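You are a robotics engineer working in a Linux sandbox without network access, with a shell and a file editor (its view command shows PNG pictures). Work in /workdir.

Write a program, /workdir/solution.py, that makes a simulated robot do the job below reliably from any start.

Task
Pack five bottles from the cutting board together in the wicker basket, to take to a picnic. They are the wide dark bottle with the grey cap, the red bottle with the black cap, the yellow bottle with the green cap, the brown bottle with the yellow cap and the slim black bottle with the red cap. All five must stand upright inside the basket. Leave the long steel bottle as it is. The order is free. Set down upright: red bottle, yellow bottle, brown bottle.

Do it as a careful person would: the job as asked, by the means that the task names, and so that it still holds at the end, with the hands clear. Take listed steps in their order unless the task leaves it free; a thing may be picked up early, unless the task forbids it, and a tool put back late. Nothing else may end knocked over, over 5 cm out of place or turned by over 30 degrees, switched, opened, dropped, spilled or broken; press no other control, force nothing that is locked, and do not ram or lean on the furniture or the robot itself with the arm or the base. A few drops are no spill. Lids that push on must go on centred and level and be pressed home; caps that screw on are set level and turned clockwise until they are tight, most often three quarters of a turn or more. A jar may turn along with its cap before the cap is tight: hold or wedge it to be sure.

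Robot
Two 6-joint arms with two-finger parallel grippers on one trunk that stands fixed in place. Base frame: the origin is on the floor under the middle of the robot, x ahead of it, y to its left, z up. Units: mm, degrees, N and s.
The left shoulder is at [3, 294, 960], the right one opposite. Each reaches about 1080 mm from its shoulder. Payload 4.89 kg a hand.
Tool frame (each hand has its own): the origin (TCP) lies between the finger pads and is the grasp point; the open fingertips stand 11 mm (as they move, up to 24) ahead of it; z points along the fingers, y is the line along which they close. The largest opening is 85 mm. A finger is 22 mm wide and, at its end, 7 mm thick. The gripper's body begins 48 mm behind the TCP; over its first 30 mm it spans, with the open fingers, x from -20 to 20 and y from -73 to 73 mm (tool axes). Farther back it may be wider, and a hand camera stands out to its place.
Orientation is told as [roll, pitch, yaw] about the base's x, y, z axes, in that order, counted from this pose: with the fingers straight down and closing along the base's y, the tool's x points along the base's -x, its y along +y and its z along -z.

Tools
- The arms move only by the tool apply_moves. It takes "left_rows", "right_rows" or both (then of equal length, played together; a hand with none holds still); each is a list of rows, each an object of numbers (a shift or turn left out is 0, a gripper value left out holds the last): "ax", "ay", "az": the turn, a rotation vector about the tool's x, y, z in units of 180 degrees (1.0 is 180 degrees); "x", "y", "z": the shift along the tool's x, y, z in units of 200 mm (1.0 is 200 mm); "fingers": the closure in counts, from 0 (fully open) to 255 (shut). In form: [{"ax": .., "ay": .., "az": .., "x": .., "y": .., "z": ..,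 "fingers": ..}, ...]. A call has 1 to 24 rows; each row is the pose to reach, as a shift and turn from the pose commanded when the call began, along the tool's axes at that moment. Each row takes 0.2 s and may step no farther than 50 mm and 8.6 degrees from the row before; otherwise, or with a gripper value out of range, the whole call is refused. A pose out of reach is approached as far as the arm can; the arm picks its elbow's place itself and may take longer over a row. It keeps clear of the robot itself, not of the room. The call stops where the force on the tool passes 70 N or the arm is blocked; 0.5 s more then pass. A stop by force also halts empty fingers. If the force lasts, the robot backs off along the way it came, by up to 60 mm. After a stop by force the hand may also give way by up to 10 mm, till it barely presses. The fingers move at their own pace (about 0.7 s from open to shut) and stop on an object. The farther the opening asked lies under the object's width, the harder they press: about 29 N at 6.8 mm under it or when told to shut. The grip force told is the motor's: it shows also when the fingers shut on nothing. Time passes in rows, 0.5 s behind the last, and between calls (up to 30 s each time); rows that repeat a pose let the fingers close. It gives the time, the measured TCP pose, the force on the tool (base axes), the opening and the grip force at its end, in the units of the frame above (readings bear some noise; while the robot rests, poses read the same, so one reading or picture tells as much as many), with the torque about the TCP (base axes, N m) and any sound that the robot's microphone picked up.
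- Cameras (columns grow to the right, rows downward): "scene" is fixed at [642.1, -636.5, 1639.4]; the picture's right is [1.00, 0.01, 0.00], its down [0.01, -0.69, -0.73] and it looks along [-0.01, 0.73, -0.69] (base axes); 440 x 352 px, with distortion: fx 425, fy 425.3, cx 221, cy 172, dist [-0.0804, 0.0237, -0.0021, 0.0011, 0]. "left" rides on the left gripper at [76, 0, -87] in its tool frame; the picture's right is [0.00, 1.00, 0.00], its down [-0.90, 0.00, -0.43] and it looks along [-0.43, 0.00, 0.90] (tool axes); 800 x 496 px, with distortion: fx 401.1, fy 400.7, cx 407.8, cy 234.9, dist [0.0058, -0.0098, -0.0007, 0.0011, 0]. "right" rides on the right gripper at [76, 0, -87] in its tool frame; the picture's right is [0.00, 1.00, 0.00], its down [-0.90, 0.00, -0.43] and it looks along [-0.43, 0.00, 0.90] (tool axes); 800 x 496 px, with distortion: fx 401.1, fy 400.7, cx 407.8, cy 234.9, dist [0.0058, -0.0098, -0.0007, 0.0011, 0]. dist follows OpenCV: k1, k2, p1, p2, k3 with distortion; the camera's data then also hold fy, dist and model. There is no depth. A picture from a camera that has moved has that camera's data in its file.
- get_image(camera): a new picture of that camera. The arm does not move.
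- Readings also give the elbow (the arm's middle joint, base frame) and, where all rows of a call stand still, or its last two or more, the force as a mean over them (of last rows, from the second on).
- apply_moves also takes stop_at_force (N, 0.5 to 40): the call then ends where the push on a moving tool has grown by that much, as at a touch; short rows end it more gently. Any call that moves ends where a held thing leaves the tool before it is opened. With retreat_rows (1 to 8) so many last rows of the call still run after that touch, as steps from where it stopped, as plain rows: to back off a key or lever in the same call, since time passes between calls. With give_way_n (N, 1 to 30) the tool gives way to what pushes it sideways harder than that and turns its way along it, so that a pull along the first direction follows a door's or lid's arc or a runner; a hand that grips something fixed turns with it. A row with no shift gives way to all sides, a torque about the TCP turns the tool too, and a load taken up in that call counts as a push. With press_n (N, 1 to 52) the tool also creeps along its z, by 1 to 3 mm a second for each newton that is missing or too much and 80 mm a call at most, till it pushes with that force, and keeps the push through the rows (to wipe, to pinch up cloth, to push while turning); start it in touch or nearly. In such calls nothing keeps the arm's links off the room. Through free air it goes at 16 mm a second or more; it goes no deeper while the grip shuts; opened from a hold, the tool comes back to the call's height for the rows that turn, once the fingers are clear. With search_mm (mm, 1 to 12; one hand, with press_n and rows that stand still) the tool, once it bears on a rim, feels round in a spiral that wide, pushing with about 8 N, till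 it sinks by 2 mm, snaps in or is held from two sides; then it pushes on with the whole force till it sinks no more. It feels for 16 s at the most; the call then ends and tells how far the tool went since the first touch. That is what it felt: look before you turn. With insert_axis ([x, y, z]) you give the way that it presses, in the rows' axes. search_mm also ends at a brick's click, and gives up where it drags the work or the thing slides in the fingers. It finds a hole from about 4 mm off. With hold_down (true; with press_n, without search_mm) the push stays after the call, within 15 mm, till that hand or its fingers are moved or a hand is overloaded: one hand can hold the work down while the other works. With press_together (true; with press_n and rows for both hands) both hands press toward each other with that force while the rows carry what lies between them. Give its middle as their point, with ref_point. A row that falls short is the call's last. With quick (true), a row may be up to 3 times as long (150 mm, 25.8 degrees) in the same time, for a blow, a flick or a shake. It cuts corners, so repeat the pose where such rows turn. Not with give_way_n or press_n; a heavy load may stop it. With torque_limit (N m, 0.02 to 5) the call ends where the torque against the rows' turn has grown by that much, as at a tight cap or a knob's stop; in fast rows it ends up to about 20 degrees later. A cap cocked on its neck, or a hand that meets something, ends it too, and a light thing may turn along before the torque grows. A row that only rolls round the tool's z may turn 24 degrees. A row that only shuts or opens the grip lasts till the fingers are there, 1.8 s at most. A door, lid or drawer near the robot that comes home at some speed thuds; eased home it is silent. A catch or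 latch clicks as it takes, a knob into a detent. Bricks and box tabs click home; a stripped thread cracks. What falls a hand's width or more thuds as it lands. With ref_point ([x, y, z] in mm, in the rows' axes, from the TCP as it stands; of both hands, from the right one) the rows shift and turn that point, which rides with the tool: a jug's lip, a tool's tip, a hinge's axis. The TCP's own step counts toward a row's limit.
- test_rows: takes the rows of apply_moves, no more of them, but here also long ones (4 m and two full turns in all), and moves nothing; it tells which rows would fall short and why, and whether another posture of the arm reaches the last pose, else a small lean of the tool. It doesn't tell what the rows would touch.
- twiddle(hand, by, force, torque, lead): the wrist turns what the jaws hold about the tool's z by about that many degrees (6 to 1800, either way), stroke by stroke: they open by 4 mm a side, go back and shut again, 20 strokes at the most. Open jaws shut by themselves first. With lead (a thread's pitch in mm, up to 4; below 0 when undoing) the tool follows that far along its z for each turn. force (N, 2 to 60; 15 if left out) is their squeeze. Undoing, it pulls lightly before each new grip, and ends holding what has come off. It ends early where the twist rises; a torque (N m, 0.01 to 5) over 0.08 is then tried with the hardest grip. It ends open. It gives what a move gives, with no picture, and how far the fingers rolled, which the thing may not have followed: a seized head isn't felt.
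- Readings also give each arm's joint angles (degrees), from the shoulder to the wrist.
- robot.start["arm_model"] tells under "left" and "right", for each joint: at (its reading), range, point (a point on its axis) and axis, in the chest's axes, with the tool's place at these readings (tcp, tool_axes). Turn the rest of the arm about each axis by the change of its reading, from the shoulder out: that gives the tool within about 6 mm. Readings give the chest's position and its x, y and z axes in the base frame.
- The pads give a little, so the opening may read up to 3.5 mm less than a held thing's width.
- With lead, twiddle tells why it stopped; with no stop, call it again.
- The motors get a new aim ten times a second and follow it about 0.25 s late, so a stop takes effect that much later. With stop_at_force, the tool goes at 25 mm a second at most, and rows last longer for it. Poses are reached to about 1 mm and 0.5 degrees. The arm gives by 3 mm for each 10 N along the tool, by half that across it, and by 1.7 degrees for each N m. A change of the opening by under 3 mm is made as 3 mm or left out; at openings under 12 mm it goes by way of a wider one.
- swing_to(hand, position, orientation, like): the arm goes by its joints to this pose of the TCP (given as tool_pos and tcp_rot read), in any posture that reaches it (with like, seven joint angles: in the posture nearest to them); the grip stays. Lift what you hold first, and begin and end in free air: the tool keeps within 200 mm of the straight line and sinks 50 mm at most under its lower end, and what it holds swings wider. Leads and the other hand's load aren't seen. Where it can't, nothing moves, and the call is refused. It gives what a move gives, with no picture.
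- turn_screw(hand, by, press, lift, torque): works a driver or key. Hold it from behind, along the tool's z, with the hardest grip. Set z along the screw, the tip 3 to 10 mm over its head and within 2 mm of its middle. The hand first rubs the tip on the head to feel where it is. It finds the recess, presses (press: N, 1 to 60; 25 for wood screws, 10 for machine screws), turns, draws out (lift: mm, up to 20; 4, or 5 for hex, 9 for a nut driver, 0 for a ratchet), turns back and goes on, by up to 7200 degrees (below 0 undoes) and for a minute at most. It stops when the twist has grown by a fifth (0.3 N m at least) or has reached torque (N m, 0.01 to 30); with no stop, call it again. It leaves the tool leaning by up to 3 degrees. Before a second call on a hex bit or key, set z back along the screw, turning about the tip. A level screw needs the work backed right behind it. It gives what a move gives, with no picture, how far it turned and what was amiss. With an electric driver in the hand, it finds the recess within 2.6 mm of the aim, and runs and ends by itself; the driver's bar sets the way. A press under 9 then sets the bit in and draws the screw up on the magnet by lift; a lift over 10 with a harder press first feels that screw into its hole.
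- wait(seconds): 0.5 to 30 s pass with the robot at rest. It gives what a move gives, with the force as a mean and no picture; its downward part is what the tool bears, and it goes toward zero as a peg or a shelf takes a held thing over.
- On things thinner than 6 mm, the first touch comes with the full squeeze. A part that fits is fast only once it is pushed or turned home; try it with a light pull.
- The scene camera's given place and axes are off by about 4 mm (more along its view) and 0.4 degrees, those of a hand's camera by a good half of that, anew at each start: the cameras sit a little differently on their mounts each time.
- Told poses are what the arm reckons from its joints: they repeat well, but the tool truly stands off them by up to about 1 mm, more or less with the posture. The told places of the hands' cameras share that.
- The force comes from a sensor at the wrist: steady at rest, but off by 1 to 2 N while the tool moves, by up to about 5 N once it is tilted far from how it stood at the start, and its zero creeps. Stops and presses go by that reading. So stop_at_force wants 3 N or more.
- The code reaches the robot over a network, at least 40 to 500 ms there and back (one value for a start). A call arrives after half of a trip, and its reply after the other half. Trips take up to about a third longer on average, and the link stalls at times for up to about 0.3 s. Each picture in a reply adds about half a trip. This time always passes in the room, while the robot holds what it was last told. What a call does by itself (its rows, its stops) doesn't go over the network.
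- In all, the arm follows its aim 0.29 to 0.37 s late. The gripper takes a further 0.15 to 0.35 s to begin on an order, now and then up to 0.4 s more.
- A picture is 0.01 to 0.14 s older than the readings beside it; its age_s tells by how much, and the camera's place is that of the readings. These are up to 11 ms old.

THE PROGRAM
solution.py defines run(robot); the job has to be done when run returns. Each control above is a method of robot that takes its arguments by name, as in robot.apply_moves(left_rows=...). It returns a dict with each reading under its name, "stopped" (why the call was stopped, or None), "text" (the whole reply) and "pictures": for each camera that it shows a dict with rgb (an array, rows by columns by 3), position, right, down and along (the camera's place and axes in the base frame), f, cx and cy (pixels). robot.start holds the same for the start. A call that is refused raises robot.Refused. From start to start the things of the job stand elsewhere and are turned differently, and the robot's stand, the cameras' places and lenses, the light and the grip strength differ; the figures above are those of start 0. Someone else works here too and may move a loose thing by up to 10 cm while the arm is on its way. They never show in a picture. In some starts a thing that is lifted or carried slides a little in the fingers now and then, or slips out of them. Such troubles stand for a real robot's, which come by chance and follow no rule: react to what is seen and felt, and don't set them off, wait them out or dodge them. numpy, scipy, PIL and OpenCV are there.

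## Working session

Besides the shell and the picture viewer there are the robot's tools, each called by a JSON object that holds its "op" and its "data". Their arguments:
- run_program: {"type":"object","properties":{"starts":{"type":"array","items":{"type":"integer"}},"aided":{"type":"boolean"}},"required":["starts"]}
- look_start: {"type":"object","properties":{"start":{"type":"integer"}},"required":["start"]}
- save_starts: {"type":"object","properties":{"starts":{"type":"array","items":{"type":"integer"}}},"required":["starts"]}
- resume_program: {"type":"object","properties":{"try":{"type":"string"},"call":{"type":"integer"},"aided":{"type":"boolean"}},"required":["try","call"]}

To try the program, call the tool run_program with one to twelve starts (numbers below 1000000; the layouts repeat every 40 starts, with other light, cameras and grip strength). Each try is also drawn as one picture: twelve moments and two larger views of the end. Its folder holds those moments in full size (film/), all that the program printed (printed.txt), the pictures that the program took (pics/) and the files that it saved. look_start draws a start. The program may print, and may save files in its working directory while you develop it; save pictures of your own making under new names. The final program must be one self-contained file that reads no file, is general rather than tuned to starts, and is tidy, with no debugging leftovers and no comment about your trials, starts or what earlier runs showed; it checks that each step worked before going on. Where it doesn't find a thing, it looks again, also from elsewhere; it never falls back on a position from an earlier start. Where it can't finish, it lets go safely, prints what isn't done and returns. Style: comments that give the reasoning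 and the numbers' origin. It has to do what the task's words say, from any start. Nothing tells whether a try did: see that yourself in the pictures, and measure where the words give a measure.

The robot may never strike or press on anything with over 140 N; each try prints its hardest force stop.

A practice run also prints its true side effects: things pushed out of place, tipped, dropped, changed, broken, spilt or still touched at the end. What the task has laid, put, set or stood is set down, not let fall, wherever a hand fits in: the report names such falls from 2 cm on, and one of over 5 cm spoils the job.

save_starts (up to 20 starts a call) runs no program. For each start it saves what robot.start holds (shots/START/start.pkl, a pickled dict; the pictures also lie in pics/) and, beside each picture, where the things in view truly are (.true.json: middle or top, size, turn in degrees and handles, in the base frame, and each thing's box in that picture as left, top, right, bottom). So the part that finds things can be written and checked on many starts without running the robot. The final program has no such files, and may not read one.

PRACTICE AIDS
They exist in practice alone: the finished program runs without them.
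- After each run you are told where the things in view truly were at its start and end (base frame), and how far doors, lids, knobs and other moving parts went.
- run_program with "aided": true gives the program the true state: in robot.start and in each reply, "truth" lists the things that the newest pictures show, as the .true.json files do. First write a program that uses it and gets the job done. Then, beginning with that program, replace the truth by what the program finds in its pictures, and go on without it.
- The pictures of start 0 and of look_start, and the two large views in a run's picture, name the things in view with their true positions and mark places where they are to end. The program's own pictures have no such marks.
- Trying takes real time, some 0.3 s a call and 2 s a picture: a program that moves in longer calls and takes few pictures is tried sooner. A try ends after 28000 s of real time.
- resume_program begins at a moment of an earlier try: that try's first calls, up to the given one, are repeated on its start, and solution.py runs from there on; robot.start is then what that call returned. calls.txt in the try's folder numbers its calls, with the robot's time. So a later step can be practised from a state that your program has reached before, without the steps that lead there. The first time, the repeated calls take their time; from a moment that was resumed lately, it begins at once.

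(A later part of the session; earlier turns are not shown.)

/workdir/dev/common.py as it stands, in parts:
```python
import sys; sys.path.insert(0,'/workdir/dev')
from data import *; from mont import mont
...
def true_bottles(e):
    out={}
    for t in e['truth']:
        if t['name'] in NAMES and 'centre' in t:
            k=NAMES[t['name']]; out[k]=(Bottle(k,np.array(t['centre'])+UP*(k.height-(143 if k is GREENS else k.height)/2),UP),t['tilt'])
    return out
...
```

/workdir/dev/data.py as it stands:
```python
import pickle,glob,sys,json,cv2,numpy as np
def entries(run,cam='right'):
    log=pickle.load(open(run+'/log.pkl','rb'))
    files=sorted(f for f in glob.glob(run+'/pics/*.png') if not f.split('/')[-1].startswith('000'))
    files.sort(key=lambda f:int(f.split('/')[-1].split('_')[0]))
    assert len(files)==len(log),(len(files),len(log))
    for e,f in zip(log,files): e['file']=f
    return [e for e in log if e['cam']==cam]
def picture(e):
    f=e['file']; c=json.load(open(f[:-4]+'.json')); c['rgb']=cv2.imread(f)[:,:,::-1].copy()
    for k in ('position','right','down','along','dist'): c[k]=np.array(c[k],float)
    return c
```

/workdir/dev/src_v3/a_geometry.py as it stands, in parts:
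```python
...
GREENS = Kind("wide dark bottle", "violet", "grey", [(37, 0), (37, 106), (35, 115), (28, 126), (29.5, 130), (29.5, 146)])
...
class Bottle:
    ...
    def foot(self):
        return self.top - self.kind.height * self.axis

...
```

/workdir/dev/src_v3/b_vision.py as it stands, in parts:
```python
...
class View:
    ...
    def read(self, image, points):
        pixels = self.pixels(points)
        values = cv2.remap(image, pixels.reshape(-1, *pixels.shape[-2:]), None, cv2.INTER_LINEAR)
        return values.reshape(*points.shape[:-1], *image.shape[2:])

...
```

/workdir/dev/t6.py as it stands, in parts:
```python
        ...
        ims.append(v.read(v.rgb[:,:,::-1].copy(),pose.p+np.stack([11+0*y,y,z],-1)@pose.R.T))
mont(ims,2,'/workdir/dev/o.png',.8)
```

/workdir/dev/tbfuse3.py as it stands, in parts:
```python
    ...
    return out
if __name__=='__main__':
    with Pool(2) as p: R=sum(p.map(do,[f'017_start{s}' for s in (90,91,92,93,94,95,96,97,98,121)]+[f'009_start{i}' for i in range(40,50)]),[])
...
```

{"op": "run_program", "data": {"starts": [160,161,162,163,164,165,166,167,168,169,179,176], "aided": true}}

```text
start 160: the program ran to its end; ended at 444 s after 161 calls; force stops 0; side effects: none; picture: runs/022_start160/film.png
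truly, at the start (base frame, mm): greens bottle middle [837.0, -164.0, 1005.0], turned 128.0 degrees; woven basket top [680.0, -140.0, 939.0], turned -90.0 degrees; hot sauce bottle middle [661.0, 85.0, 1009.0], turned -96.0 degrees; lemon juice bottle middle [732.0, 77.0, 1004.0], turned 173.0 degrees; sesame oil bottle middle [821.0, 17.0, 1009.0], turned -1.0 degrees; soy sauce bottle middle [897.0, 103.0, 1023.0], turned -96.0 degrees; woven basket middle [680.0, -140.0, 984.0], turned -90.0 degrees; greens bottle cap middle [837.0, -164.0, 1072.0], turned 128.0 degrees; freezer door middle [475.0, 494.0, 1319.0], turned to 0.0 degrees (shut 0.0, open 115.0); sweetener box middle [614.0, -645.0, 992.0], turned -98.0 degrees; cutting board middle [810.0, -58.0, 926.0], turned -90.0 degrees
truly, at the end (base frame, mm): greens bottle middle [702.0, -106.0, 1011.0], turned 113.0 degrees; woven basket top [680.0, -140.0, 939.0], turned -90.0 degrees; hot sauce bottle middle [643.0, -76.0, 1014.0], turned -108.0 degrees; lemon juice bottle middle [647.0, -199.0, 1009.0], turned -147.0 degrees; sesame oil bottle middle [645.0, -143.0, 1014.0], turned -32.0 degrees; soy sauce bottle middle [705.0, -179.0, 1029.0], turned -72.0 degrees; greens bottle cap middle [702.0, -106.0, 1078.0], turned 113.0 degrees; freezer door middle [475.0, 494.0, 1319.0], turned to 0.0 degrees (shut 0.0, open 115.0); woven basket middle [680.0, -140.0, 984.0], turned -90.0 degrees
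truly, parts that move: freezer door turns from 0 (shut) to 115 (open) degrees: 0 at the start, 0 to 0 on the way, 0 at the end; faucet lever turns from 0 (shut) to 32 (open) degrees: -0 at the start, -0 to -0 on the way, -0 at the end; faucet spout turns from 0 (shut) to 95 (open) degrees: 0 at the start, 0 to 0 on the way, 0 at the end
  slip call 38 h 77 depth -62 r 37.0
Looking again: the wide dark bottle slipped out of the fingers.
  slip call 54 h 121 depth -61 r 37.0
Looking again: the wide dark bottle slipped out of the fingers.
All five bottles stand in the basket.

start 161: the program ran to its end; ended at 303 s after 113 calls; force stops 0; side effects: none; picture: runs/022_start161/film.png
truly, at the start (base frame, mm): greens bottle middle [834.0, 11.0, 1005.0], turned 33.0 degrees; woven basket top [680.0, -90.0, 939.0], turned -90.0 degrees; hot sauce bottle middle [712.0, 96.0, 1009.0], turned -160.0 degrees; lemon juice bottle middle [645.0, 145.0, 1004.0], turned -90.0 degrees; sesame oil bottle middle [794.0, 114.0, 1009.0], turned 165.0 degrees; soy sauce bottle middle [879.0, 124.0, 1023.0], turned 16.0 degrees; woven basket middle [680.0, -90.0, 984.0], turned -90.0 degrees; greens bottle cap middle [835.0, 11.0, 1072.0], turned 33.0 degrees; freezer door middle [475.0, 544.0, 1319.0], turned to 0.0 degrees (shut 0.0, open 115.0); cutting board middle [810.0, -8.0, 926.0], turned -90.0 degrees
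truly, at the end (base frame, mm): greens bottle middle [703.0, -62.0, 1011.0], turned 23.0 degrees; hot sauce bottle middle [644.0, -91.0, 1014.0], turned 177.0 degrees; lemon juice bottle middle [649.0, -145.0, 1009.0], turned -50.0 degrees; sesame oil bottle middle [644.0, -28.0, 1014.0], turned -115.0 degrees; soy sauce bottle middle [708.0, -137.0, 1029.0], turned 31.0 degrees; greens bottle cap middle [704.0, -62.0, 1078.0], turned 23.0 degrees; freezer door middle [475.0, 544.0, 1319.0], turned to 0.0 degrees (shut 0.0, open 115.0); woven basket middle [680.0, -90.0, 984.0], turned -90.0 degrees
truly, parts that move: freezer door turns from 0 (shut) to 115 (open) degrees: 0 at the start, 0 to 0 on the way, 0 at the end; faucet spout turns from 0 (shut) to 95 (open) degrees: 0 at the start, 0 to 0 on the way, 0 at the end; faucet lever turns from 0 (shut) to 32 (open) degrees: -0 at the start, -0 to -0 on the way, -0 at the end
All five bottles stand in the basket.

start 162: the program ran to its end; ended at 345 s after 116 calls; force stops 0; side effects: none; picture: runs/022_start162/film.png
truly, at the start (base frame, mm): greens bottle middle [826.0, -171.0, 1005.0], turned -10.0 degrees; woven basket top [680.0, -90.0, 939.0], turned -90.0 degrees; hot sauce bottle middle [824.0, 92.0, 1009.0], turned -91.0 degrees; lemon juice bottle middle [637.0, 52.0, 1004.0], turned -96.0 degrees; sesame oil bottle middle [763.0, 168.0, 1009.0], turned 167.0 degrees; soy sauce bottle middle [859.0, 17.0, 1024.0], turned 102.0 degrees; dish soap trigger middle [512.0, -928.0, 1143.0], turned to -0.0 degrees (shut 0.0, open 22.0); sweetener box middle [614.0, -595.0, 992.0], turned -98.0 degrees; freezer door middle [475.0, 544.0, 1319.0], turned to 0.0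 degrees (shut 0.0, open 115.0); kitchen timer dial middle [452.0, -911.0, 953.0], turned to 0.0 degrees (shut 0.0, open 330.0)
truly, at the end (base frame, mm): greens bottle middle [704.0, -58.0, 1011.0], turned -10.0 degrees; hot sauce bottle middle [644.0, -27.0, 1014.0], turned -3.0 degrees; lemon juice bottle middle [653.0, -147.0, 1009.0], turned -86.0 degrees; sesame oil bottle middle [646.0, -92.0, 1014.0], turned 147.0 degrees; soy sauce bottle middle [711.0, -131.0, 1029.0], turned 112.0 degrees; greens bottle cap middle [704.0, -58.0, 1078.0], turned -10.0 degrees; freezer door middle [475.0, 544.0, 1319.0], turned to 0.0 degrees (shut 0.0, open 115.0); woven basket middle [680.0, -90.0, 984.0], turned -90.0 degrees
truly, parts that move: dish soap trigger turns from 0 (shut) to 22 (open) degrees: -0 at the start, -0 to -0 on the way, -0 at the end; freezer door turns from 0 (shut) to 115 (open) degrees: 0 at the start, 0 to 0 on the way, 0 at the end; kitchen timer dial turns from 0 (shut) to 330 (open) degrees: 0 at the start, 0 to 0 on the way, 0 at the end; disposal switch turns from 0 (shut) to 44 (open) degrees: -0 at the start, -0 to -0 on the way, -0 at the end; faucet lever turns from 0 (shut) to 32 (open) degrees: -0 at the start, -0 to -0 on the way, -0 at the end; faucet spout turns from 0 (shut) to 95 (open) degrees: 0 at the start, 0 to 0 on the way, 0 at the end
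All five bottles stand in the basket.

start 163: the program ran to its end; ended at 590 s after 209 calls; force stops 0; side effects: none; picture: runs/022_start163/film.png
truly, at the start (base frame, mm): greens bottle middle [852.0, -139.0, 1005.0], turned -169.0 degrees; woven basket top [673.0, -102.0, 939.0], turned -95.0 degrees; hot sauce bottle middle [868.0, 144.0, 1009.0], turned -31.0 degrees; lemon juice bottle middle [693.0, 76.0, 1004.0], turned 10.0 degrees; sesame oil bottle middle [773.0, 83.0, 1009.0], turned 171.0 degrees; soy sauce bottle middle [858.0, -4.0, 1024.0], turned -106.0 degrees; woven basket middle [673.0, -102.0, 984.0], turned -95.0 degrees; greens bottle cap middle [852.0, -139.0, 1072.0], turned -169.0 degrees; sweetener box middle [614.0, -595.0, 992.0], turned -98.0 degrees; freezer door middle [475.0, 544.0, 1319.0], turned to 0.0 degrees (shut 0.0, open 115.0)
truly, at the end (base frame, mm): greens bottle middle [649.0, -140.0, 1011.0], turned -169.0 degrees; woven basket top [673.0, -111.0, 939.0], turned -96.0 degrees; hot sauce bottle middle [703.0, -176.0, 1014.0], turned 22.0 degrees; lemon juice bottle middle [704.0, -51.0, 1009.0], turned 50.0 degrees; sesame oil bottle middle [709.0, -109.0, 1014.0], turned 148.0 degrees; soy sauce bottle middle [644.0, -66.0, 1029.0], turned 117.0 degrees; greens bottle cap middle [649.0, -140.0, 1078.0], turned -169.0 degrees; freezer door middle [475.0, 544.0, 1319.0], turned to 0.0 degrees (shut 0.0, open 115.0); woven basket middle [673.0, -111.0, 984.0], turned -96.0 degrees
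truly, parts that move: freezer door turns from 0 (shut) to 115 (open) degrees: 0 at the start, 0 to 0 on the way, 0 at the end; faucet spout turns from 0 (shut) to 95 (open) degrees: 0 at the start, 0 to 0 on the way, 0 at the end; faucet lever turns from 0 (shut) to 32 (open) degrees: -0 at the start, -0 to -0 on the way, -0 at the end; disposal switch turns from 0 (shut) to 44 (open) degrees: -0 at the start, -0 to -0 on the way, -0 at the end
  slip call 101 h 32 depth -52 r 28.0
Looking again: the slim black bottle does not go down to the basket's floor.
All five bottles stand in the basket.

start 164: the program ran to its end; ended at 379 s after 160 calls; force stops 0; side effects: none; picture: runs/022_start164/film.png
truly, at the start (base frame, mm): greens bottle middle [845.0, -133.0, 1005.0], turned 155.0 degrees; woven basket top [680.0, -90.0, 939.0], turned -90.0 degrees; hot sauce bottle middle [862.0, 6.0, 1009.0], turned -76.0 degrees; lemon juice bottle middle [809.0, 156.0, 1004.0], turned -111.0 degrees; sesame oil bottle middle [670.0, 132.0, 1009.0], turned 83.0 degrees; soy sauce bottle middle [795.0, 77.0, 1024.0], turned 88.0 degrees; freezer door middle [475.0, 544.0, 1319.0], turned to 0.0 degrees (shut 0.0, open 115.0); woven basket middle [680.0, -90.0, 984.0], turned -90.0 degrees
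truly, at the end (base frame, mm): greens bottle middle [658.0, -112.0, 1011.0], turned 155.0 degrees; hot sauce bottle middle [718.0, -86.0, 1014.0], turned -123.0 degrees; lemon juice bottle middle [714.0, -149.0, 1009.0], turned -82.0 degrees; sesame oil bottle middle [715.0, -31.0, 1014.0], turned 123.0 degrees; soy sauce bottle middle [654.0, -39.0, 1029.0], turned 88.0 degrees; greens bottle cap middle [658.0, -112.0, 1078.0], turned 155.0 degrees; freezer door middle [475.0, 544.0, 1319.0], turned to 0.0 degrees (shut 0.0, open 115.0); woven basket middle [680.0, -90.0, 984.0], turned -90.0 degrees
truly, parts that move: freezer door turns from 0 (shut) to 115 (open) degrees: 0 at the start, 0 to 0 on the way, 0 at the end; faucet spout turns from 0 (shut) to 95 (open) degrees: 0 at the start, 0 to 0 on the way, 0 at the end; faucet lever turns from 0 (shut) to 32 (open) degrees: -0 at the start, -0 to -0 on the way, -0 at the end; disposal switch turns from 0 (shut) to 44 (open) degrees: -0 at the start, -0 to -0 on the way, -0 at the end
  slip call 36 h 32 depth -119 r 22.0
Looking again: the red bottle slipped out of the fingers.
  slip call 126 h 32 depth -172 r 25.0
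Looking again: the yellow bottle slipped out of the fingers.
All five bottles stand in the basket.

start 165: the program ran to its end; ended at 282 s after 112 calls; force stops 0; side effects: none; picture: runs/022_start165/film.png
truly, at the start (base frame, mm): greens bottle middle [840.0, -102.0, 1005.0], turned 107.0 degrees; woven basket top [680.0, -40.0, 939.0], turned -90.0 degrees; hot sauce bottle middle [673.0, 122.0, 1009.0], turned -76.0 degrees; lemon juice bottle middle [659.0, 206.0, 1004.0], turned 13.0 degrees; sesame oil bottle middle [868.0, 162.0, 1009.0], turned -11.0 degrees; soy sauce bottle middle [832.0, 69.0, 1024.0], turned 47.0 degrees; ice pack block middle [524.0, 534.0, 1214.0], turned -85.0 degrees; freezer door middle [475.0, 594.0, 1319.0], turned to 0.0 degrees (shut 0.0, open 115.0); woven basket middle [680.0, -40.0, 984.0], turned -90.0 degrees
truly, at the end (base frame, mm): greens bottle middle [657.0, -62.0, 1011.0], turned 108.0 degrees; hot sauce bottle middle [715.0, -37.0, 1014.0], turned -86.0 degrees; lemon juice bottle middle [713.0, 19.0, 1009.0], turned -15.0 degrees; sesame oil bottle middle [714.0, -98.0, 1014.0], turned 39.0 degrees; soy sauce bottle middle [651.0, 11.0, 1029.0], turned 47.0 degrees; greens bottle cap middle [657.0, -62.0, 1078.0], turned 108.0 degrees; woven basket middle [680.0, -40.0, 984.0], turned -90.0 degrees; freezer door middle [475.0, 594.0, 1319.0], turned to 0.0 degrees (shut 0.0, open 115.0)
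truly, parts that move: freezer door turns from 0 (shut) to 115 (open) degrees: 0 at the start, 0 to 0 on the way, 0 at the end; faucet spout turns from 0 (shut) to 95 (open) degrees: 0 at the start, 0 to 0 on the way, 0 at the end; faucet lever turns from 0 (shut) to 32 (open) degrees: -0 at the start, -0 to -0 on the way, -0 at the end; disposal switch turns from 0 (shut) to 44 (open) degrees: -0 at the start, -0 to -0 on the way, -0 at the end
All five bottles stand in the basket.

start 166: the program ran to its end; ended at 285 s after 113 calls; force stops 0; side effects: none; picture: runs/022_start166/film.png
truly, at the start (base frame, mm): greens bottle middle [829.0, -33.0, 1005.0], turned 90.0 degrees; hot sauce bottle middle [645.0, 110.0, 1009.0], turned -90.0 degrees; lemon juice bottle middle [645.0, 195.0, 1004.0], turned -90.0 degrees; sesame oil bottle middle [860.0, 154.0, 1009.0], turned -132.0 degrees; soy sauce bottle middle [770.0, 202.0, 1024.0], turned -7.0 degrees; woven basket middle [680.0, -40.0, 984.0], turned -90.0 degrees; greens bottle cap middle [830.0, -33.0, 1072.0], turned 90.0 degrees; freezer door middle [475.0, 594.0, 1319.0], turned to 0.0 degrees (shut 0.0, open 115.0); cutting board middle [810.0, 42.0, 926.0], turned -90.0 degrees
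truly, at the end (base frame, mm): greens bottle middle [702.0, -10.0, 1011.0], turned 89.0 degrees; hot sauce bottle middle [646.0, 21.0, 1014.0], turned -20.0 degrees; lemon juice bottle middle [648.0, -100.0, 1009.0], turned -60.0 degrees; sesame oil bottle middle [644.0, -42.0, 1014.0], turned -152.0 degrees; soy sauce bottle middle [708.0, -89.0, 1029.0], turned 2.0 degrees; greens bottle cap middle [702.0, -10.0, 1078.0], turned 89.0 degrees; woven basket middle [680.0, -40.0, 984.0], turned -90.0 degrees; freezer door middle [475.0, 594.0, 1319.0], turned to 0.0 degrees (shut 0.0, open 115.0)
truly, parts that move: freezer door turns from 0 (shut) to 115 (open) degrees: 0 at the start, 0 to 0 on the way, 0 at the end; disposal switch turns from 0 (shut) to 44 (open) degrees: -0 at the start, -0 to -0 on the way, -0 at the end; faucet lever turns from 0 (shut) to 32 (open) degrees: -0 at the start, -0 to -0 on the way, -0 at the end; faucet spout turns from 0 (shut) to 95 (open) degrees: 0 at the start, 0 to 0 on the way, 0 at the end
All five bottles stand in the basket.

start 167: the program ran to its end; ended at 328 s after 114 calls; force stops 0; side effects: none; picture: runs/022_start167/film.png
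truly, at the start (base frame, mm): greens bottle middle [858.0, -180.0, 1005.0], turned 77.0 degrees; woven basket top [680.0, -140.0, 939.0], turned -90.0 degrees; hot sauce bottle middle [685.0, 16.0, 1009.0], turned -173.0 degrees; lemon juice bottle middle [868.0, 82.0, 1004.0], turned -111.0 degrees; sesame oil bottle middle [648.0, 112.0, 1009.0], turned -96.0 degrees; soy sauce bottle middle [816.0, -50.0, 1024.0], turned 128.0 degrees; woven basket middle [680.0, -140.0, 984.0], turned -90.0 degrees; greens bottle cap middle [858.0, -180.0, 1072.0], turned 77.0 degrees; freezer door middle [475.0, 494.0, 1319.0], turned to 0.0 degrees (shut 0.0, open 115.0); sweetener box middle [614.0, -645.0, 992.0], turned -98.0 degrees; cutting board middle [810.0, -58.0, 926.0], turned -90.0 degrees
truly, at the end (base frame, mm): greens bottle middle [657.0, -165.0, 1011.0], turned 77.0 degrees; hot sauce bottle middle [715.0, -142.0, 1014.0], turned -173.0 degrees; lemon juice bottle middle [712.0, -84.0, 1009.0], turned -102.0 degrees; sesame oil bottle middle [716.0, -202.0, 1014.0], turned -26.0 degrees; soy sauce bottle middle [653.0, -93.0, 1029.0], turned 129.0 degrees; greens bottle cap middle [657.0, -165.0, 1078.0], turned 77.0 degrees; freezer door middle [475.0, 494.0, 1319.0], turned to 0.0 degrees (shut 0.0, open 115.0); woven basket middle [680.0, -140.0, 984.0], turned -90.0 degrees
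truly, parts that move: freezer door turns from 0 (shut) to 115 (open) degrees: 0 at the start, 0 to 0 on the way, 0 at the end; faucet spout turns from 0 (shut) to 95 (open) degrees: 0 at the start, 0 to 0 on the way, 0 at the end; faucet lever turns from 0 (shut) to 32 (open) degrees: -0 at the start, -0 to -0 on the way, -0 at the end; disposal switch turns from 0 (shut) to 44 (open) degrees: -0 at the start, -0 to -0 on the way, -0 at the end
All five bottles stand in the basket.

start 168: the program ran to its end; ended at 312 s after 111 calls; force stops 0; side effects: none; picture: runs/022_start168/film.png
truly, at the start (base frame, mm): greens bottle middle [821.0, -81.0, 1005.0], turned 15.0 degrees; woven basket top [680.0, -140.0, 939.0], turned -90.0 degrees; hot sauce bottle middle [665.0, 12.0, 1009.0], turned 148.0 degrees; lemon juice bottle middle [645.0, 95.0, 1004.0], turned -90.0 degrees; sesame oil bottle middle [759.0, 50.0, 1009.0], turned 145.0 degrees; soy sauce bottle middle [858.0, 34.0, 1024.0], turned 34.0 degrees; woven basket middle [680.0, -140.0, 984.0], turned -90.0 degrees; greens bottle cap middle [822.0, -81.0, 1072.0], turned 15.0 degrees; freezer door middle [475.0, 494.0, 1319.0], turned to 0.0 degrees (shut 0.0, open 115.0); cutting board middle [810.0, -58.0, 926.0], turned -90.0 degrees
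truly, at the end (base frame, mm): greens bottle middle [703.0, -115.0, 1011.0], turned 5.0 degrees; hot sauce bottle middle [644.0, -145.0, 1014.0], turned 138.0 degrees; lemon juice bottle middle [652.0, -199.0, 1009.0], turned -40.0 degrees; sesame oil bottle middle [646.0, -78.0, 1014.0], turned -145.0 degrees; soy sauce bottle middle [712.0, -185.0, 1029.0], turned 25.0 degrees; greens bottle cap middle [703.0, -115.0, 1078.0], turned 5.0 degrees; freezer door middle [475.0, 494.0, 1319.0], turned to 0.0 degrees (shut 0.0, open 115.0); woven basket middle [680.0, -140.0, 984.0], turned -90.0 degrees
truly, parts that move: freezer door turns from 0 (shut) to 115 (open) degrees: 0 at the start, 0 to 0 on the way, 0 at the end; faucet spout turns from 0 (shut) to 95 (open) degrees: 0 at the start, 0 to 0 on the way, 0 at the end; faucet lever turns from 0 (shut) to 32 (open) degrees: -0 at the start, -0 to -0 on the way, -0 at the end
All five bottles stand in the basket.

start 169: the program ran to its end; ended at 708 s after 225 calls; force stops 0; side effects: none; picture: runs/022_start169/film.png
truly, at the start (base frame, mm): greens bottle middle [848.0, -104.0, 1005.0], turned -67.0 degrees; woven basket top [680.0, -90.0, 939.0], turned -90.0 degrees; hot sauce bottle middle [645.0, 60.0, 1009.0], turned -90.0 degrees; lemon juice bottle middle [646.0, 152.0, 1004.0], turned 51.0 degrees; sesame oil bottle middle [735.0, 135.0, 1009.0], turned -90.0 degrees; soy sauce bottle middle [813.0, -5.0, 1024.0], turned 172.0 degrees; woven basket middle [680.0, -90.0, 984.0], turned -90.0 degrees; greens bottle cap middle [848.0, -104.0, 1072.0], turned -67.0 degrees; cutting board middle [810.0, -8.0, 926.0], turned -90.0 degrees; freezer door middle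 [475.0, 544.0, 1319.0], turned to 0.0 degrees (shut 0.0, open 115.0)
truly, at the end (base frame, mm): greens bottle middle [705.0, -62.0, 1011.0], turned -67.0 degrees; hot sauce bottle middle [643.0, -92.0, 1014.0], turned -114.0 degrees; lemon juice bottle middle [650.0, -148.0, 1009.0], turned 81.0 degrees; sesame oil bottle middle [642.0, -29.0, 1014.0], turned -55.0 degrees; soy sauce bottle middle [708.0, -134.0, 1029.0], turned -169.0 degrees; greens bottle cap middle [705.0, -62.0, 1078.0], turned -67.0 degrees; freezer door middle [475.0, 544.0, 1319.0], turned to 0.0 degrees (shut 0.0, open 115.0); woven basket middle [680.0, -90.0, 984.0], turned -90.0 degrees; coffee scoop middle [586.0, 256.0, 1572.0], turned -124.0 degrees; portafilter middle [668.0, 256.0, 1581.0], turned -104.0 degrees
truly, parts that move: freezer door turns from 0 (shut) to 115 (open) degrees: 0 at the start, 0 to 0 on the way, 0 at the end; faucet spout turns from 0 (shut) to 95 (open) degrees: 0 at the start, 0 to 0 on the way, 0 at the end; faucet lever turns from 0 (shut) to 32 (open) degrees: -0 at the start, -0 to -0 on the way, -0 at the end
  slip call 19 h 32 depth -48 r 24.0
Looking again: the brown bottle slipped out of the fingers.
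  slip call 35 h 61 depth -48 r 24.0
Looking again: the brown bottle slipped out of the fingers.
  slip call 51 h 32 depth -55 r 22.0
Looking again: the red bottle slipped out of the fingers.
  slip call 67 h 108 depth -48 r 24.0
Looking again: the brown bottle slipped out of the fingers.
  slip call 157 h 32 depth -99 r 25.0
Looking again: the yellow bottle slipped out of the fingers.
All five bottles stand in the basket.

start 179: the program ran to its end; ended at 333 s after 128 calls; force stops 0; side effects: none; picture: runs/022_start179/film.png
truly, at the start (base frame, mm): greens bottle middle [845.0, -71.0, 1005.0], turned 95.0 degrees; woven basket top [680.0, -90.0, 939.0], turned -90.0 degrees; hot sauce bottle middle [729.0, 96.0, 1009.0], turned 86.0 degrees; lemon juice bottle middle [844.0, 154.0, 1004.0], turned -34.0 degrees; sesame oil bottle middle [633.0, 134.0, 1009.0], turned 179.0 degrees; soy sauce bottle middle [830.0, 21.0, 1024.0], turned -28.0 degrees; woven basket middle [680.0, -90.0, 984.0], turned -90.0 degrees; freezer door middle [475.0, 544.0, 1319.0], turned to 0.0 degrees (shut 0.0, open 115.0); greens bottle cap middle [846.0, -71.0, 1072.0], turned 95.0 degrees; sweetener box middle [614.0, -595.0, 992.0], turned -98.0 degrees; cutting board middle [810.0, -8.0, 926.0], turned -90.0 degrees
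truly, at the end (base frame, mm): greens bottle middle [701.0, -68.0, 1011.0], turned 75.0 degrees; hot sauce bottle middle [641.0, -94.0, 1014.0], turned 76.0 degrees; lemon juice bottle middle [650.0, -148.0, 1009.0], turned 9.0 degrees; sesame oil bottle middle [645.0, -31.0, 1014.0], turned -111.0 degrees; soy sauce bottle middle [712.0, -142.0, 1029.0], turned 46.0 degrees; greens bottle cap middle [701.0, -68.0, 1078.0], turned 75.0 degrees; freezer door middle [475.0, 544.0, 1319.0], turned to 0.0 degrees (shut 0.0, open 115.0); woven basket middle [680.0, -90.0, 984.0], turned -90.0 degrees
truly, parts that move: freezer door turns from 0 (shut) to 115 (open) degrees: 0 at the start, 0 to 0 on the way, 0 at the end; faucet spout turns from 0 (shut) to 95 (open) degrees: 0 at the start, 0 to 0 on the way, 0 at the end; faucet lever turns from 0 (shut) to 32 (open) degrees: -0 at the start, -0 to -0 on the way, -0 at the end; disposal switch turns from 0 (shut) to 44 (open) degrees: -0 at the start, -0 to -0 on the way, -0 at the end
  slip call 93 h 32 depth -89 r 28.0
Looking again: the slim black bottle slipped out of the fingers.
All five bottles stand in the basket.

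start 176: the program ran to its end; ended at 303 s after 114 calls; force stops 0; side effects: none; picture: runs/022_start176/film.png
truly, at the start (base frame, mm): greens bottle middle [828.0, -149.0, 1005.0], turned 174.0 degrees; woven basket top [680.0, -90.0, 939.0], turned -90.0 degrees; hot sauce bottle middle [645.0, 60.0, 1009.0], turned -90.0 degrees; lemon juice bottle middle [647.0, 125.0, 1004.0], turned 0.0 degrees; sesame oil bottle middle [778.0, 140.0, 1009.0], turned 144.0 degrees; soy sauce bottle middle [841.0, 21.0, 1024.0], turned 174.0 degrees; woven basket middle [680.0, -90.0, 984.0], turned -90.0 degrees; greens bottle cap middle [828.0, -149.0, 1072.0], turned 174.0 degrees; freezer door middle [475.0, 544.0, 1319.0], turned to 0.0 degrees (shut 0.0, open 115.0); sweetener box middle [614.0, -595.0, 992.0], turned -98.0 degrees
truly, at the end (base frame, mm): greens bottle middle [656.0, -116.0, 1011.0], turned 174.0 degrees; hot sauce bottle middle [714.0, -92.0, 1014.0], turned -122.0 degrees; lemon juice bottle middle [650.0, -45.0, 1009.0], turned 10.0 degrees; sesame oil bottle middle [713.0, -151.0, 1014.0], turned -145.0 degrees; soy sauce bottle middle [708.0, -34.0, 1029.0], turned -176.0 degrees; greens bottle cap middle [656.0, -116.0, 1078.0], turned 174.0 degrees; freezer door middle [475.0, 544.0, 1319.0], turned to 0.0 degrees (shut 0.0, open 115.0); woven basket middle [680.0, -90.0, 984.0], turned -90.0 degrees
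truly, parts that move: freezer door turns from 0 (shut) to 115 (open) degrees: 0 at the start, 0 to 0 on the way, 0 at the end; faucet spout turns from 0 (shut) to 95 (open) degrees: 0 at the start, 0 to 0 on the way, 0 at the end; faucet lever turns from 0 (shut) to 32 (open) degrees: -0 at the start, -0 to -0 on the way, -0 at the end
All five bottles stand in the basket.
```

```bash
cd /workdir; f=runs/022_start163/dev.log; n=$(grep -n "does not go down" $f | head -1 | cut -d: -f1); grep -n -E "^< (survey|choose_step|pick|lower)|^!" $f | cut -c1-210 | head -30
```

```text
17:< survey views 4 off -2.00 board [808. -12.] basket err (array([-1.2, -1. ]), np.float64(-0.5)) wide[-0.8 -2.1  2. ] slim[-0.6 -1.2  0. ] yellow[ 0.  -0.3  0. ] brown[-0.6 -0.6  0. ] red[ 0.2 -1.   0. ]
21:< choose_step wide dark bottle cost 2.140 pick (-130, 30) drop (-130, 30) at [-33.7  22.7]
32:< pick err [ 0.2  0.1 -2.2] w 59.2
50:< lower True foot [ 647.6 -132.8  939.7]
62:< survey views 1 off -2.00 board [808. -12.] basket err (array([-1.2, -0.7]), np.float64(-0.5)) wide[-2.3 -1.7  1. ] slim[ 0.  -2.1  0. ] yellow[-0.6 -0.   0. ] brown[-0.9 -0.9  0. ] red[ 0.2 -0.7  0. ]
66:< choose_step brown bottle cost 2.082 pick (-130, 20) drop (-150, 20) at [  3.6 -35.9]
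80:< pick err [-2.3  0.5 -0.8] w 31.1
102:< lower True foot [ 707.3 -101.   943.8]
114:< survey views 1 off -1.95 board [808. -12.] basket err (array([-1.2, -0.7]), np.float64(-0.7)) wide[-2.1 -1.5  1. ] slim[-0.3 -2.4  0. ] yellow[-0.6 -0.3  0. ] brown[-1.6 -1.   0. ] red[-0.1 -1.6  0. ]
118:< choose_step yellow bottle cost 2.066 pick (-130, 10) drop (-90, 10) at [ 60. -27.]
129:< pick err [-3.4  0.2 -0.6] w 31.1
149:< lower True foot [703.7 -46.7 938.9]
161:< survey views 1 off -1.95 board [808. -12.] basket err (array([-1.2, -1. ]), np.float64(-0.5)) wide[-2.2 -1.5  1. ] slim[ 0.  -2.4  0. ] yellow[-1.2 -1.3  0. ] brown[-1.7 -0.9  0. ] red[ 0.5 -1.   0. ]
165:< choose_step slim black bottle cost 1.814 pick (-130, 30) drop (-130, 30) at [39.6 31.3]
176:< pick err [-1.7  0.2 -1. ] w 31.1
201:< lower False foot [ 645.6  -60.3 1052. ]
216:< lower False foot [ 645.9  -60.5 1052.2]
233:< lower False foot [ 646.3  -60.5 1052.1]
249:< lower False foot [ 646.2  -60.6 1052.1]
286:< survey views 4 off -1.95 board [808. -12.] basket err (array([-1.5, -0.3]), np.float64(0.3)) yellow[-1.  -1.6  0. ] brown[-1.7 -1.2  0. ] red[-0.1 -1.3  0. ] wide[-2.2 -1.6  1. ] slim[-0.1 -1.   0. ] lean
290:< choose_step red bottle cost 1.648 pick (-120, 50) drop (-60, 50) at [-62.7 -37.9]
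300:< pick err [-1.3  0.  -1.5] w 30.4
327:< lower True foot [ 703.6 -176.2  943.8]
347:< survey views 4 off -1.95 board [808. -12.] basket err (array([-1.2, -0.5]), np.float64(0.2)) wide[-2.2 -1.6  1. ] yellow[-0.9 -1.7  0. ] brown[-1.8 -1.4  0. ] red[-0.4 -1.8  0. ] slim[-0.4 -1.5  0. ] lean
351:< choose_step None
361:< pick err [-1.2 -0.3 -1. ] w 53.3
375:< lower True foot [827.8  97.3 961.4]
397:< survey views 4 off -1.95 board [808. -12.] basket err (array([-1.2, -0.5]), np.float64(0.1)) wide[-2.5 -1.6  1. ] yellow[-1.2 -1.7  0. ] brown[-1.8 -1.1  0. ] red[-1.  -1.5  0. ] slim[ 3.3 -1.1  1. ] lean
410:< pick err [-2.6 -0.2 -0.1] w 53.3
423:< lower True foot [678.1 118.7 933.3]
```

```bash
cd /workdir; f=runs/022_start163/dev.log; sed -n '88,104p;177,201p;250,268p;286p' $f | grep -v "confirm" | cut -c1-215; sed -n 286p $f | cut -c200-
```

```text
      truth sesame oil bottle [791.0, -90.0, 1036.0] -> [791.0, -91.0, 1126.0] tilt 0 yaw 148.0
    [40] apply_moves t=114.6 p=[706.1, -103.5, 1203.1] o=[0.1, 19.7, -149.8] w=31.1 F=[0.8, -0.2, -1.8] T=[0.04, 0.12, 0.05]  
      truth sesame oil bottle [791.0, -91.0, 1126.0] -> [710.0, -102.0, 1125.0] tilt 1 yaw 148.0
    [41] picture 11
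      rim score 0.54 seen 0.63
> lower aim [ 706.6 -101.4  939. ] local [  3.5 -35.8] basket err (array([-2.3,  0.5]), np.float64(-0.3)) held err [-1.6 -0.2]
    [42] apply_moves t=116.6 p=[704.1, -103.0, 1202.7] o=[-0.3, 20.0, -150.4] w=31.1 F=[0.9, 0.1, -2.1] T=[0.0, 0.14, 0.02]  
      truth sesame oil bottle [710.0, -102.0, 1125.0] -> [708.0, -100.0, 1125.0] tilt 0 yaw 148.0
    [43] apply_moves t=121.4 p=[705.3, -102.2, 1108.9] o=[0.1, 20.3, -149.8] w=31.1 F=[1.0, 0.0, -1.6] T=[0.0, 0.17, 0.06]  
      truth sesame oil bottle [708.0, -100.0, 1125.0] -> [710.0, -100.0, 1031.0] tilt 0 yaw 148.0
    [44] apply_moves t=125.4 p=[704.5, -102.4, 1091.7] o=[0.0, 20.4, -149.8] w=31.1 F=[1.6, 0.4, 1.1] T=[0.0, 0.16, 0.07] stopped in row 16 (right hand): the force on the tool changed by as much as was asked; the co
      truth sesame oil bottle [710.0, -100.0, 1031.0] -> [709.0, -100.0, 1014.0] tilt 0 yaw 148.0
    [45] apply_moves t=126.9 p=[704.5, -102.4, 1091.7] o=[0.1, 20.3, -149.8] w=31.1 F=[1.5, 0.1, 0.8] T=[0.03, 0.09, 0.07] stopped in row 4 (right hand): the force on the tool changed by as much as was asked; the co
< lower True foot [ 707.3 -101.   943.8]
    [46] apply_moves t=128.5 p=[704.5, -102.3, 1091.7] o=[0.4, 20.0, -149.7] w=45.2 F=[1.0, 0.1, 0.4] T=[-0.02, 0.14, 0.05]  
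    [47] apply_moves t=131.6 p=[704.9, -102.7, 1176.7] o=[0.4, 20.0, -149.7] w=45.2 F=[0.5, -0.1, -0.1] T=[0.01, 0.08, 0.02]  
    [74] apply_moves t=202.4 p=[855.0, -8.3, 1143.8] o=[-0.1, 30.0, -130.2] w=31.1 F=[1.0, 0.1, -2.0] T=[-0.1, 0.18, 0.05]  
      truth soy sauce bottle [859.0, -4.0, 1024.0] -> [858.0, -4.0, 1031.0] tilt 1 yaw -104.0
    [75] apply_moves t=206.1 p=[742.2, 29.5, 1142.4] o=[0.2, 29.6, -129.7] w=31.1 F=[1.4, 0.5, -2.2] T=[-0.14, 0.23, 0.07]  
      truth soy sauce bottle [858.0, -4.0, 1031.0] -> [745.0, 33.0, 1030.0] tilt 1 yaw -104.0
    [76] apply_moves t=208.5 p=[702.4, 36.3, 1142.5] o=[-0.1, 30.0, -129.8] w=31.1 F=[0.9, -0.1, -3.0] T=[0.0, 0.12, 0.06]  
      truth soy sauce bottle [745.0, 33.0, 1030.0] -> [705.0, 41.0, 1030.0] tilt 1 yaw -104.0
    [77] apply_moves t=211.6 p=[701.1, 35.3, 1232.3] o=[0.1, 30.5, -130.2] w=31.1 F=[1.1, 0.4, -2.7] T=[-0.13, 0.17, 0.02]  
      truth soy sauce bottle [705.0, 41.0, 1030.0] -> [705.0, 40.0, 1120.0] tilt 0 yaw -104.0
    [78] apply_moves t=213.7 p=[664.0, 40.2, 1232.8] o=[-0.1, 29.8, -130.3] w=31.1 F=[1.3, 0.7, -2.6] T=[-0.15, 0.16, 0.03]  
      truth soy sauce bottle [705.0, 40.0, 1120.0] -> [667.0, 45.0, 1120.0] tilt 1 yaw -104.0
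    [79] apply_moves t=217.2 p=[641.7, -63.4, 1231.2] o=[0.2, 29.8, -130.0] w=31.1 F=[0.3, 0.7, -2.5] T=[-0.12, 0.2, 0.04]  
      truth lemon juice bottle [704.0, -43.0, 1009.0] -> [706.0, -49.0, 1010.0] tilt 5 yaw 50.0
      truth soy sauce bottle [667.0, 45.0, 1120.0] -> [664.0, -35.0, 1125.0] tilt 20 yaw -103.0
    [80] picture 19
      rim score 0.30 seen 0.57
> lower aim [645.  -60.1 939. ] local [39.6 31.4] basket err (array([-0.5, -0.5]), np.float64(-0.5)) held err [-19.6 -25.2]
    [81] apply_moves t=219.2 p=[643.1, -63.4, 1231.2] o=[0.1, 29.6, -129.6] w=31.1 F=[0.7, 0.1, -2.3] T=[-0.09, 0.23, 0.06]  
    [82] apply_moves t=220.7 p=[642.5, -63.7, 1229.2] o=[0.2, 29.6, -129.5] w=31.1 F=[1.0, 0.1, -1.3] T=[-0.16, 0.25, 0.07] stopped in row 3 (right hand): the force on the tool changed by as much as was asked; the c
      truth lemon juice bottle [707.0, -49.0, 1010.0] -> [708.0, -49.0, 1011.0] tilt 6 yaw 50.0
      truth soy sauce bottle [664.0, -35.0, 1124.0] -> [664.0, -35.0, 1122.0] tilt 19 yaw -102.0
    [83] apply_moves t=221.9 p=[642.8, -64.1, 1229.1] o=[-0.1, 30.2, -129.7] w=31.1 F=[0.9, -0.5, -0.7] T=[-0.19, 0.13, 0.0] stopped in row 3 (right hand): the force on the tool changed by as much as was asked; the 
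< lower False foot [ 645.6  -60.3 1052. ]
> put_back 
    [99] apply_moves t=243.1 p=[643.4, -63.7, 1231.7] o=[-0.1, 29.9, -130.0] w=31.1 F=[1.2, 0.3, -3.1] T=[-0.09, 0.3, 0.1]  
      truth lemon juice bottle [709.0, -50.0, 1011.0] -> [709.0, -49.0, 1011.0] tilt 6 yaw 50.0
      truth soy sauce bottle [663.0, -37.0, 1122.0] -> [662.0, -37.0, 1124.0] tilt 17 yaw -103.0
    [100] apply_moves t=246.8 p=[704.3, 36.2, 1233.0] o=[0.1, 30.5, -130.0] w=31.1 F=[1.2, 0.3, -2.4] T=[-0.05, 0.17, 0.07]  
      truth lemon juice bottle [709.0, -49.0, 1011.0] -> [704.0, -43.0, 1009.0] tilt 0 yaw 50.0
      truth soy sauce bottle [662.0, -37.0, 1124.0] -> [696.0, 26.0, 1122.0] tilt 12 yaw -104.0
    [101] apply_moves t=249.8 p=[702.0, 35.8, 1143.4] o=[0.3, 29.9, -129.9] w=0.0 F=[0.7, 0.5, 0.8] T=[-0.1, 0.13, 0.03] stopped in row 11 (right hand): the held thing left the tool; the commanded pose is now the me
      truth greens bottle [649.0, -132.0, 1011.0] -> [649.0, -140.0, 1011.0] tilt 0 yaw -169.0
      truth lemon juice bottle [704.0, -43.0, 1009.0] -> [704.0, -51.0, 1009.0] tilt 0 yaw 50.0
      truth sesame oil bottle [709.0, -101.0, 1014.0] -> [709.0, -109.0, 1014.0] tilt 0 yaw 148.0
      truth soy sauce bottle [696.0, 26.0, 1122.0] -> [728.0, 110.0, 962.0] tilt 90 yaw 145.0
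      truth woven basket [673.0, -102.0, 984.0] -> [673.0, -111.0, 984.0] tilt 0 yaw -96.0
    [102] apply_moves t=252.5 p=[702.3, 35.5, 1202.6] o=[0.3, 29.8, -129.9] w=0.0 F=[1.3, -0.4, 0.6] T=[0.01, 0.18, 0.08]  
      truth soy sauce bottle [728.0, 110.0, 962.0] -> [726.0, 111.0, 962.0] tilt 90 yaw 145.0
> survey 
    [103] apply_moves t=256.2 p=[595.9, -172.1, 1390.6] o=[0.1, 46.9, -130.1] w=85.1 F=[1.9, 1.0, 0.6] T=[-0.12, 0.19, 0.07]  
    [104] picture 23
      rim score 0.62 seen 1.00
< survey views 4 off -1.95 board [808. -12.] basket err (array([-1.5, -0.3]), np.float64(0.3)) yellow[-1.  -1.6  0. ] brown[-1.7 -1.2  0. ] red[-0.1 -1.3  0. ] wide[-2.2 -1.6  1. ] slim[-0.1 -1.   0. ] lean 90 axis 
 ] lean 90 axis [57.3 82.   0. ]
```

```bash
cd /workdir; sed -n '167,178p' runs/022_start163/dev.log | grep -v confirm | cut -c1-170; cat > dev/tslide.py <<'E'
import re,glob,numpy as np
NM={'wide':'greens','slim':'soy','yellow':'lemon','brown':'sesame','red':'hot'}
n=0
for f in sorted(glob.glob('runs/009*/dev.log')+glob.glob('runs/017*/dev.log')+glob.glob('runs/022*/dev.log')):
    L=open(f).read().split('\n'); T={}; held=None; ev=[]; cur=None
    for l in L:
        m=re.search(r'truth (\w+) .*?bottle \[.*?\] -> \[(.*?)\] tilt (\S+)',l) or re.search(r'truth (\w+) bottle \[.*?\] -> \[(.*?)\] tilt (\S+)',l)
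        if m and cur is not None: cur['T'][m[1]]=(np.array(eval(m[2])),int(m[3])); continue
        m=re.match(r'    \[(\d+)\] apply_moves t=([\d.]+) p=\[(.*?)\] o=\[(.*?)\] w=([\d.]+)',l)
        if m: cur=dict(n=int(m[1]),t=float(m[2]),p=np.array(eval(m[3])),w=float(m[5]),T={},held=held,stop='stopped' in l); ev.append(cur)
        m=re.match(r'< choose_step (\w+)',l)
        if m: k=NM.get(m[1])
        if l.startswith('< choose_rescue') and 'None' not in l: k=None
        if l.startswith('< pick') and k: held=(k,cur['p'][2],cur['w'],cur['t']); n+=1
        if l.startswith(('< lower','!','> survey')): held=None
    Z={'greens':1005,'soy':1024,'lemon':1004,'sesame':1009,'hot':1009}; last={}
    for e in ev:
        if e['held'] and e['held'][0] in e['T']:
            k,z0,w0,t0=e['held']; s=(e['p'][2]-z0)-(e['T'][k][0][2]-Z[k]); key=(k,t0)
            if abs(e['w']-w0)<4 and abs(s-last.get(key,0))>3: print(f.split('/')[1],k,'call',e['n'],f"dt {e['t']-t0:.1f} rise {e['p'][2]-z0:.0f} slide {last.get(key,0):.0f}->{s:.0f} tilt {e['T'][k][1]} w {w0}->{e['w']}")
            last[key]=s
print(n,'picks')
E
python dev/tslide.py
```

```text
    [68] apply_moves t=192.1 p=[836.3, -31.9, 1162.9] o=[0.4, 30.2, -129.5] w=55.3 F=[1.4, 0.3, 0.7] T=[-0.06, 0.2, 0.1]  
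    [69] picture 17
      rim score 0.00 seen 0.00
    [70] apply_moves t=196.4 p=[856.2, -9.0, 1111.1] o=[-0.1, 30.0, -130.2] w=55.3 F=[1.3, 0.6, 0.9] T=[-0.13, 0.2, 0.06]  
    [71] picture 18
    [72] apply_moves t=198.3 p=[855.2, -8.8, 1111.1] o=[-0.1, 30.0, -130.2] w=55.3 F=[1.1, 0.4, 1.0] T=[-0.1, 0.17, 0.06]  
    [73] apply_moves t=200.0 p=[855.2, -8.8, 1111.1] o=[0.0, 30.0, -130.2] w=31.1 F=[1.1, 0.6, 0.9] T=[-0.12, 0.14, 0.05]  
< pick err [-1.7  0.2 -1. ] w 31.1
    [74] apply_moves t=202.4 p=[855.0, -8.3, 1143.8] o=[-0.1, 30.0, -130.2] w=31.1 F=[1.0, 0.1, -2.0] T=[-0.1, 0.18, 0.05]  
      truth soy sauce bottle [859.0, -4.0, 1024.0] -> [858.0, -4.0, 1031.0] tilt 1 yaw -104.0
009_start40 hot call 52 dt 8.5 rise 121 slide -1->3 tilt 0 w 31.3->31.3
009_start40 soy call 91 dt 10.5 rise 32 slide 1->6 tilt 0 w 30.7->31.3
009_start41 lemon call 53 dt 9.1 rise 32 slide 0->4 tilt 0 w 31.1->31.1
009_start44 hot call 34 dt 2.4 rise 32 slide 0->18 tilt 0 w 31.2->31.6
009_start44 sesame call 61 dt 2.4 rise 32 slide 0->22 tilt 0 w 31.2->31.2
009_start45 soy call 85 dt 21.0 rise 8 slide 0->3 tilt 0 w 31.2->31.2
009_start46 soy call 70 dt 7.2 rise 33 slide 1->4 tilt 0 w 31.3->31.3
009_start46 hot call 92 dt 16.3 rise 121 slide -0->3 tilt 0 w 31.3->31.3
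009_start47 lemon call 75 dt 26.2 rise 121 slide 1->6 tilt 0 w 31.3->31.3
009_start48 sesame call 52 dt 9.7 rise 32 slide 0->3 tilt 0 w 30.4->30.4
009_start49 hot call 64 dt 15.7 rise 121 slide -0->4 tilt 0 w 31.2->31.2
009_start49 lemon call 87 dt 26.3 rise 120 slide 0->4 tilt 0 w 30.0->31.2
017_start90 sesame call 93 dt 6.5 rise 34 slide 0->4 tilt 1 w 31.2->31.2
017_start92 soy call 131 dt 6.2 rise 32 slide 0->8 tilt 0 w 31.3->31.3
017_start93 lemon call 77 dt 19.8 rise 120 slide 4->9 tilt 0 w 31.4->31.4
017_start93 soy call 95 dt 9.1 rise 121 slide 1->7 tilt 0 w 31.4->31.4
017_start95 soy call 144 dt 11.6 rise 121 slide 0->4 tilt 1 w 31.2->31.2
022_start160 sesame call 19 dt 7.4 rise 32 slide 0->5 tilt 0 w 31.2->31.2
022_start160 greens call 53 dt 3.1 rise 32 slide 0->14 tilt 0 w 58.8->58.8
022_start160 soy call 120 dt 14.1 rise 121 slide 3->7 tilt 1 w 31.2->31.2
022_start161 hot call 18 dt 3.6 rise 32 slide 0->19 tilt 1 w 31.2->31.2
022_start162 sesame call 22 dt 20.2 rise 121 slide 0->4 tilt 0 w 30.8->31.2
022_start163 sesame call 37 dt 6.3 rise 32 slide 0->5 tilt 1 w 31.1->31.1
022_start163 soy call 74 dt 2.4 rise 33 slide 0->26 tilt 1 w 31.1->31.1
022_start163 soy call 79 dt 17.2 rise 120 slide 26->19 tilt 20 w 31.1->31.1
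022_start163 hot call 122 dt 24.6 rise 122 slide 0->4 tilt 0 w 30.4->30.1
022_start164 hot call 54 dt 9.7 rise 121 slide 0->4 tilt 0 w 30.7->31.3
022_start165 lemon call 43 dt 20.7 rise 27 slide -0->5 tilt 0 w 31.3->31.3
022_start165 sesame call 94 dt 6.0 rise 32 slide 1->7 tilt 0 w 30.0->30.0
022_start169 lemon call 174 dt 5.7 rise 32 slide 0->14 tilt 1 w 31.3->31.6
022_start169 lemon call 175 dt 10.0 rise 32 slide 14->20 tilt 0 w 31.3->31.3
022_start176 hot call 59 dt 13.3 rise 121 slide -1->3 tilt 0 w 31.2->31.2
022_start179 lemon call 71 dt 2.7 rise 32 slide 0->16 tilt 0 w 31.2->31.2
022_start179 lemon call 77 dt 23.2 rise 120 slide 17->24 tilt 0 w 31.2->31.2
022_start179 soy call 109 dt 2.2 rise 32 slide 0->20 tilt 0 w 31.2->31.2
176 picks
```

```bash
cd /workdir; cat > dev/tslide2.py <<'E'
import sys,time,pickle,os,glob; sys.path.insert(0,'/workdir/dev')
from common import *
def cases():
    for r in sorted(glob.glob('/workdir/runs/009*')+glob.glob('/workdir/runs/017*')+glob.glob('/workdir/runs/022*')):
        prev=None
        for e in entries(r):
            if e['p'][2]<1300 and (20<e['w']<33 or 57<e['w']<60) and prev is not None and prev['w']>e['w']+8 and prev['p'][2]<1135:
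                B=true_bottles(dict(e,truth=list(e['known'].values()))); k=max(B,key=lambda k:B[k][0].foot[2])
                B0=true_bottles(dict(prev,truth=list(prev['known'].values())))
                if B[k][1]<4 and B0[k][1]<2:
                    s=(e['p'][2]-prev['p'][2])-(B[k][0].top[2]-B0[k][0].top[2])
                    yield r,e,prev,k,B0[k][0],B[k][0],s
            prev=e
if __name__=='__main__':
    C=list(cases()); print(len(C),np.sort([round(c[-1]) for c in C])[-25:])
    C.sort(key=lambda c:-c[-1]); ims=[]
    for r,e,prev,k,b0,b,s in C[:6]+[c for c in C if c[3] is GREENS][:3]+C[-3:]:
        im=np.ascontiguousarray(picture(e)['rgb'][100:496,200:620]); cv2.putText(im,f'{k.name[:6]} {s:.0f} t{e["o"][1]:.0f}',(5,25),0,0.8,(0,255,255),2); ims.append(cv2.resize(im,(300,283)))
    cv2.imwrite('/workdir/dev/o.png',np.vstack([np.hstack(ims[i:i+4]) for i in (0,4,8)])[...,::-1])
E
python dev/tslide2.py
```

```text
159 [ 3  4  4  4  4  4  4  5  5  5  6  6  6  6  7  7  7  8 10 17 20 20 21 22
 24]
```

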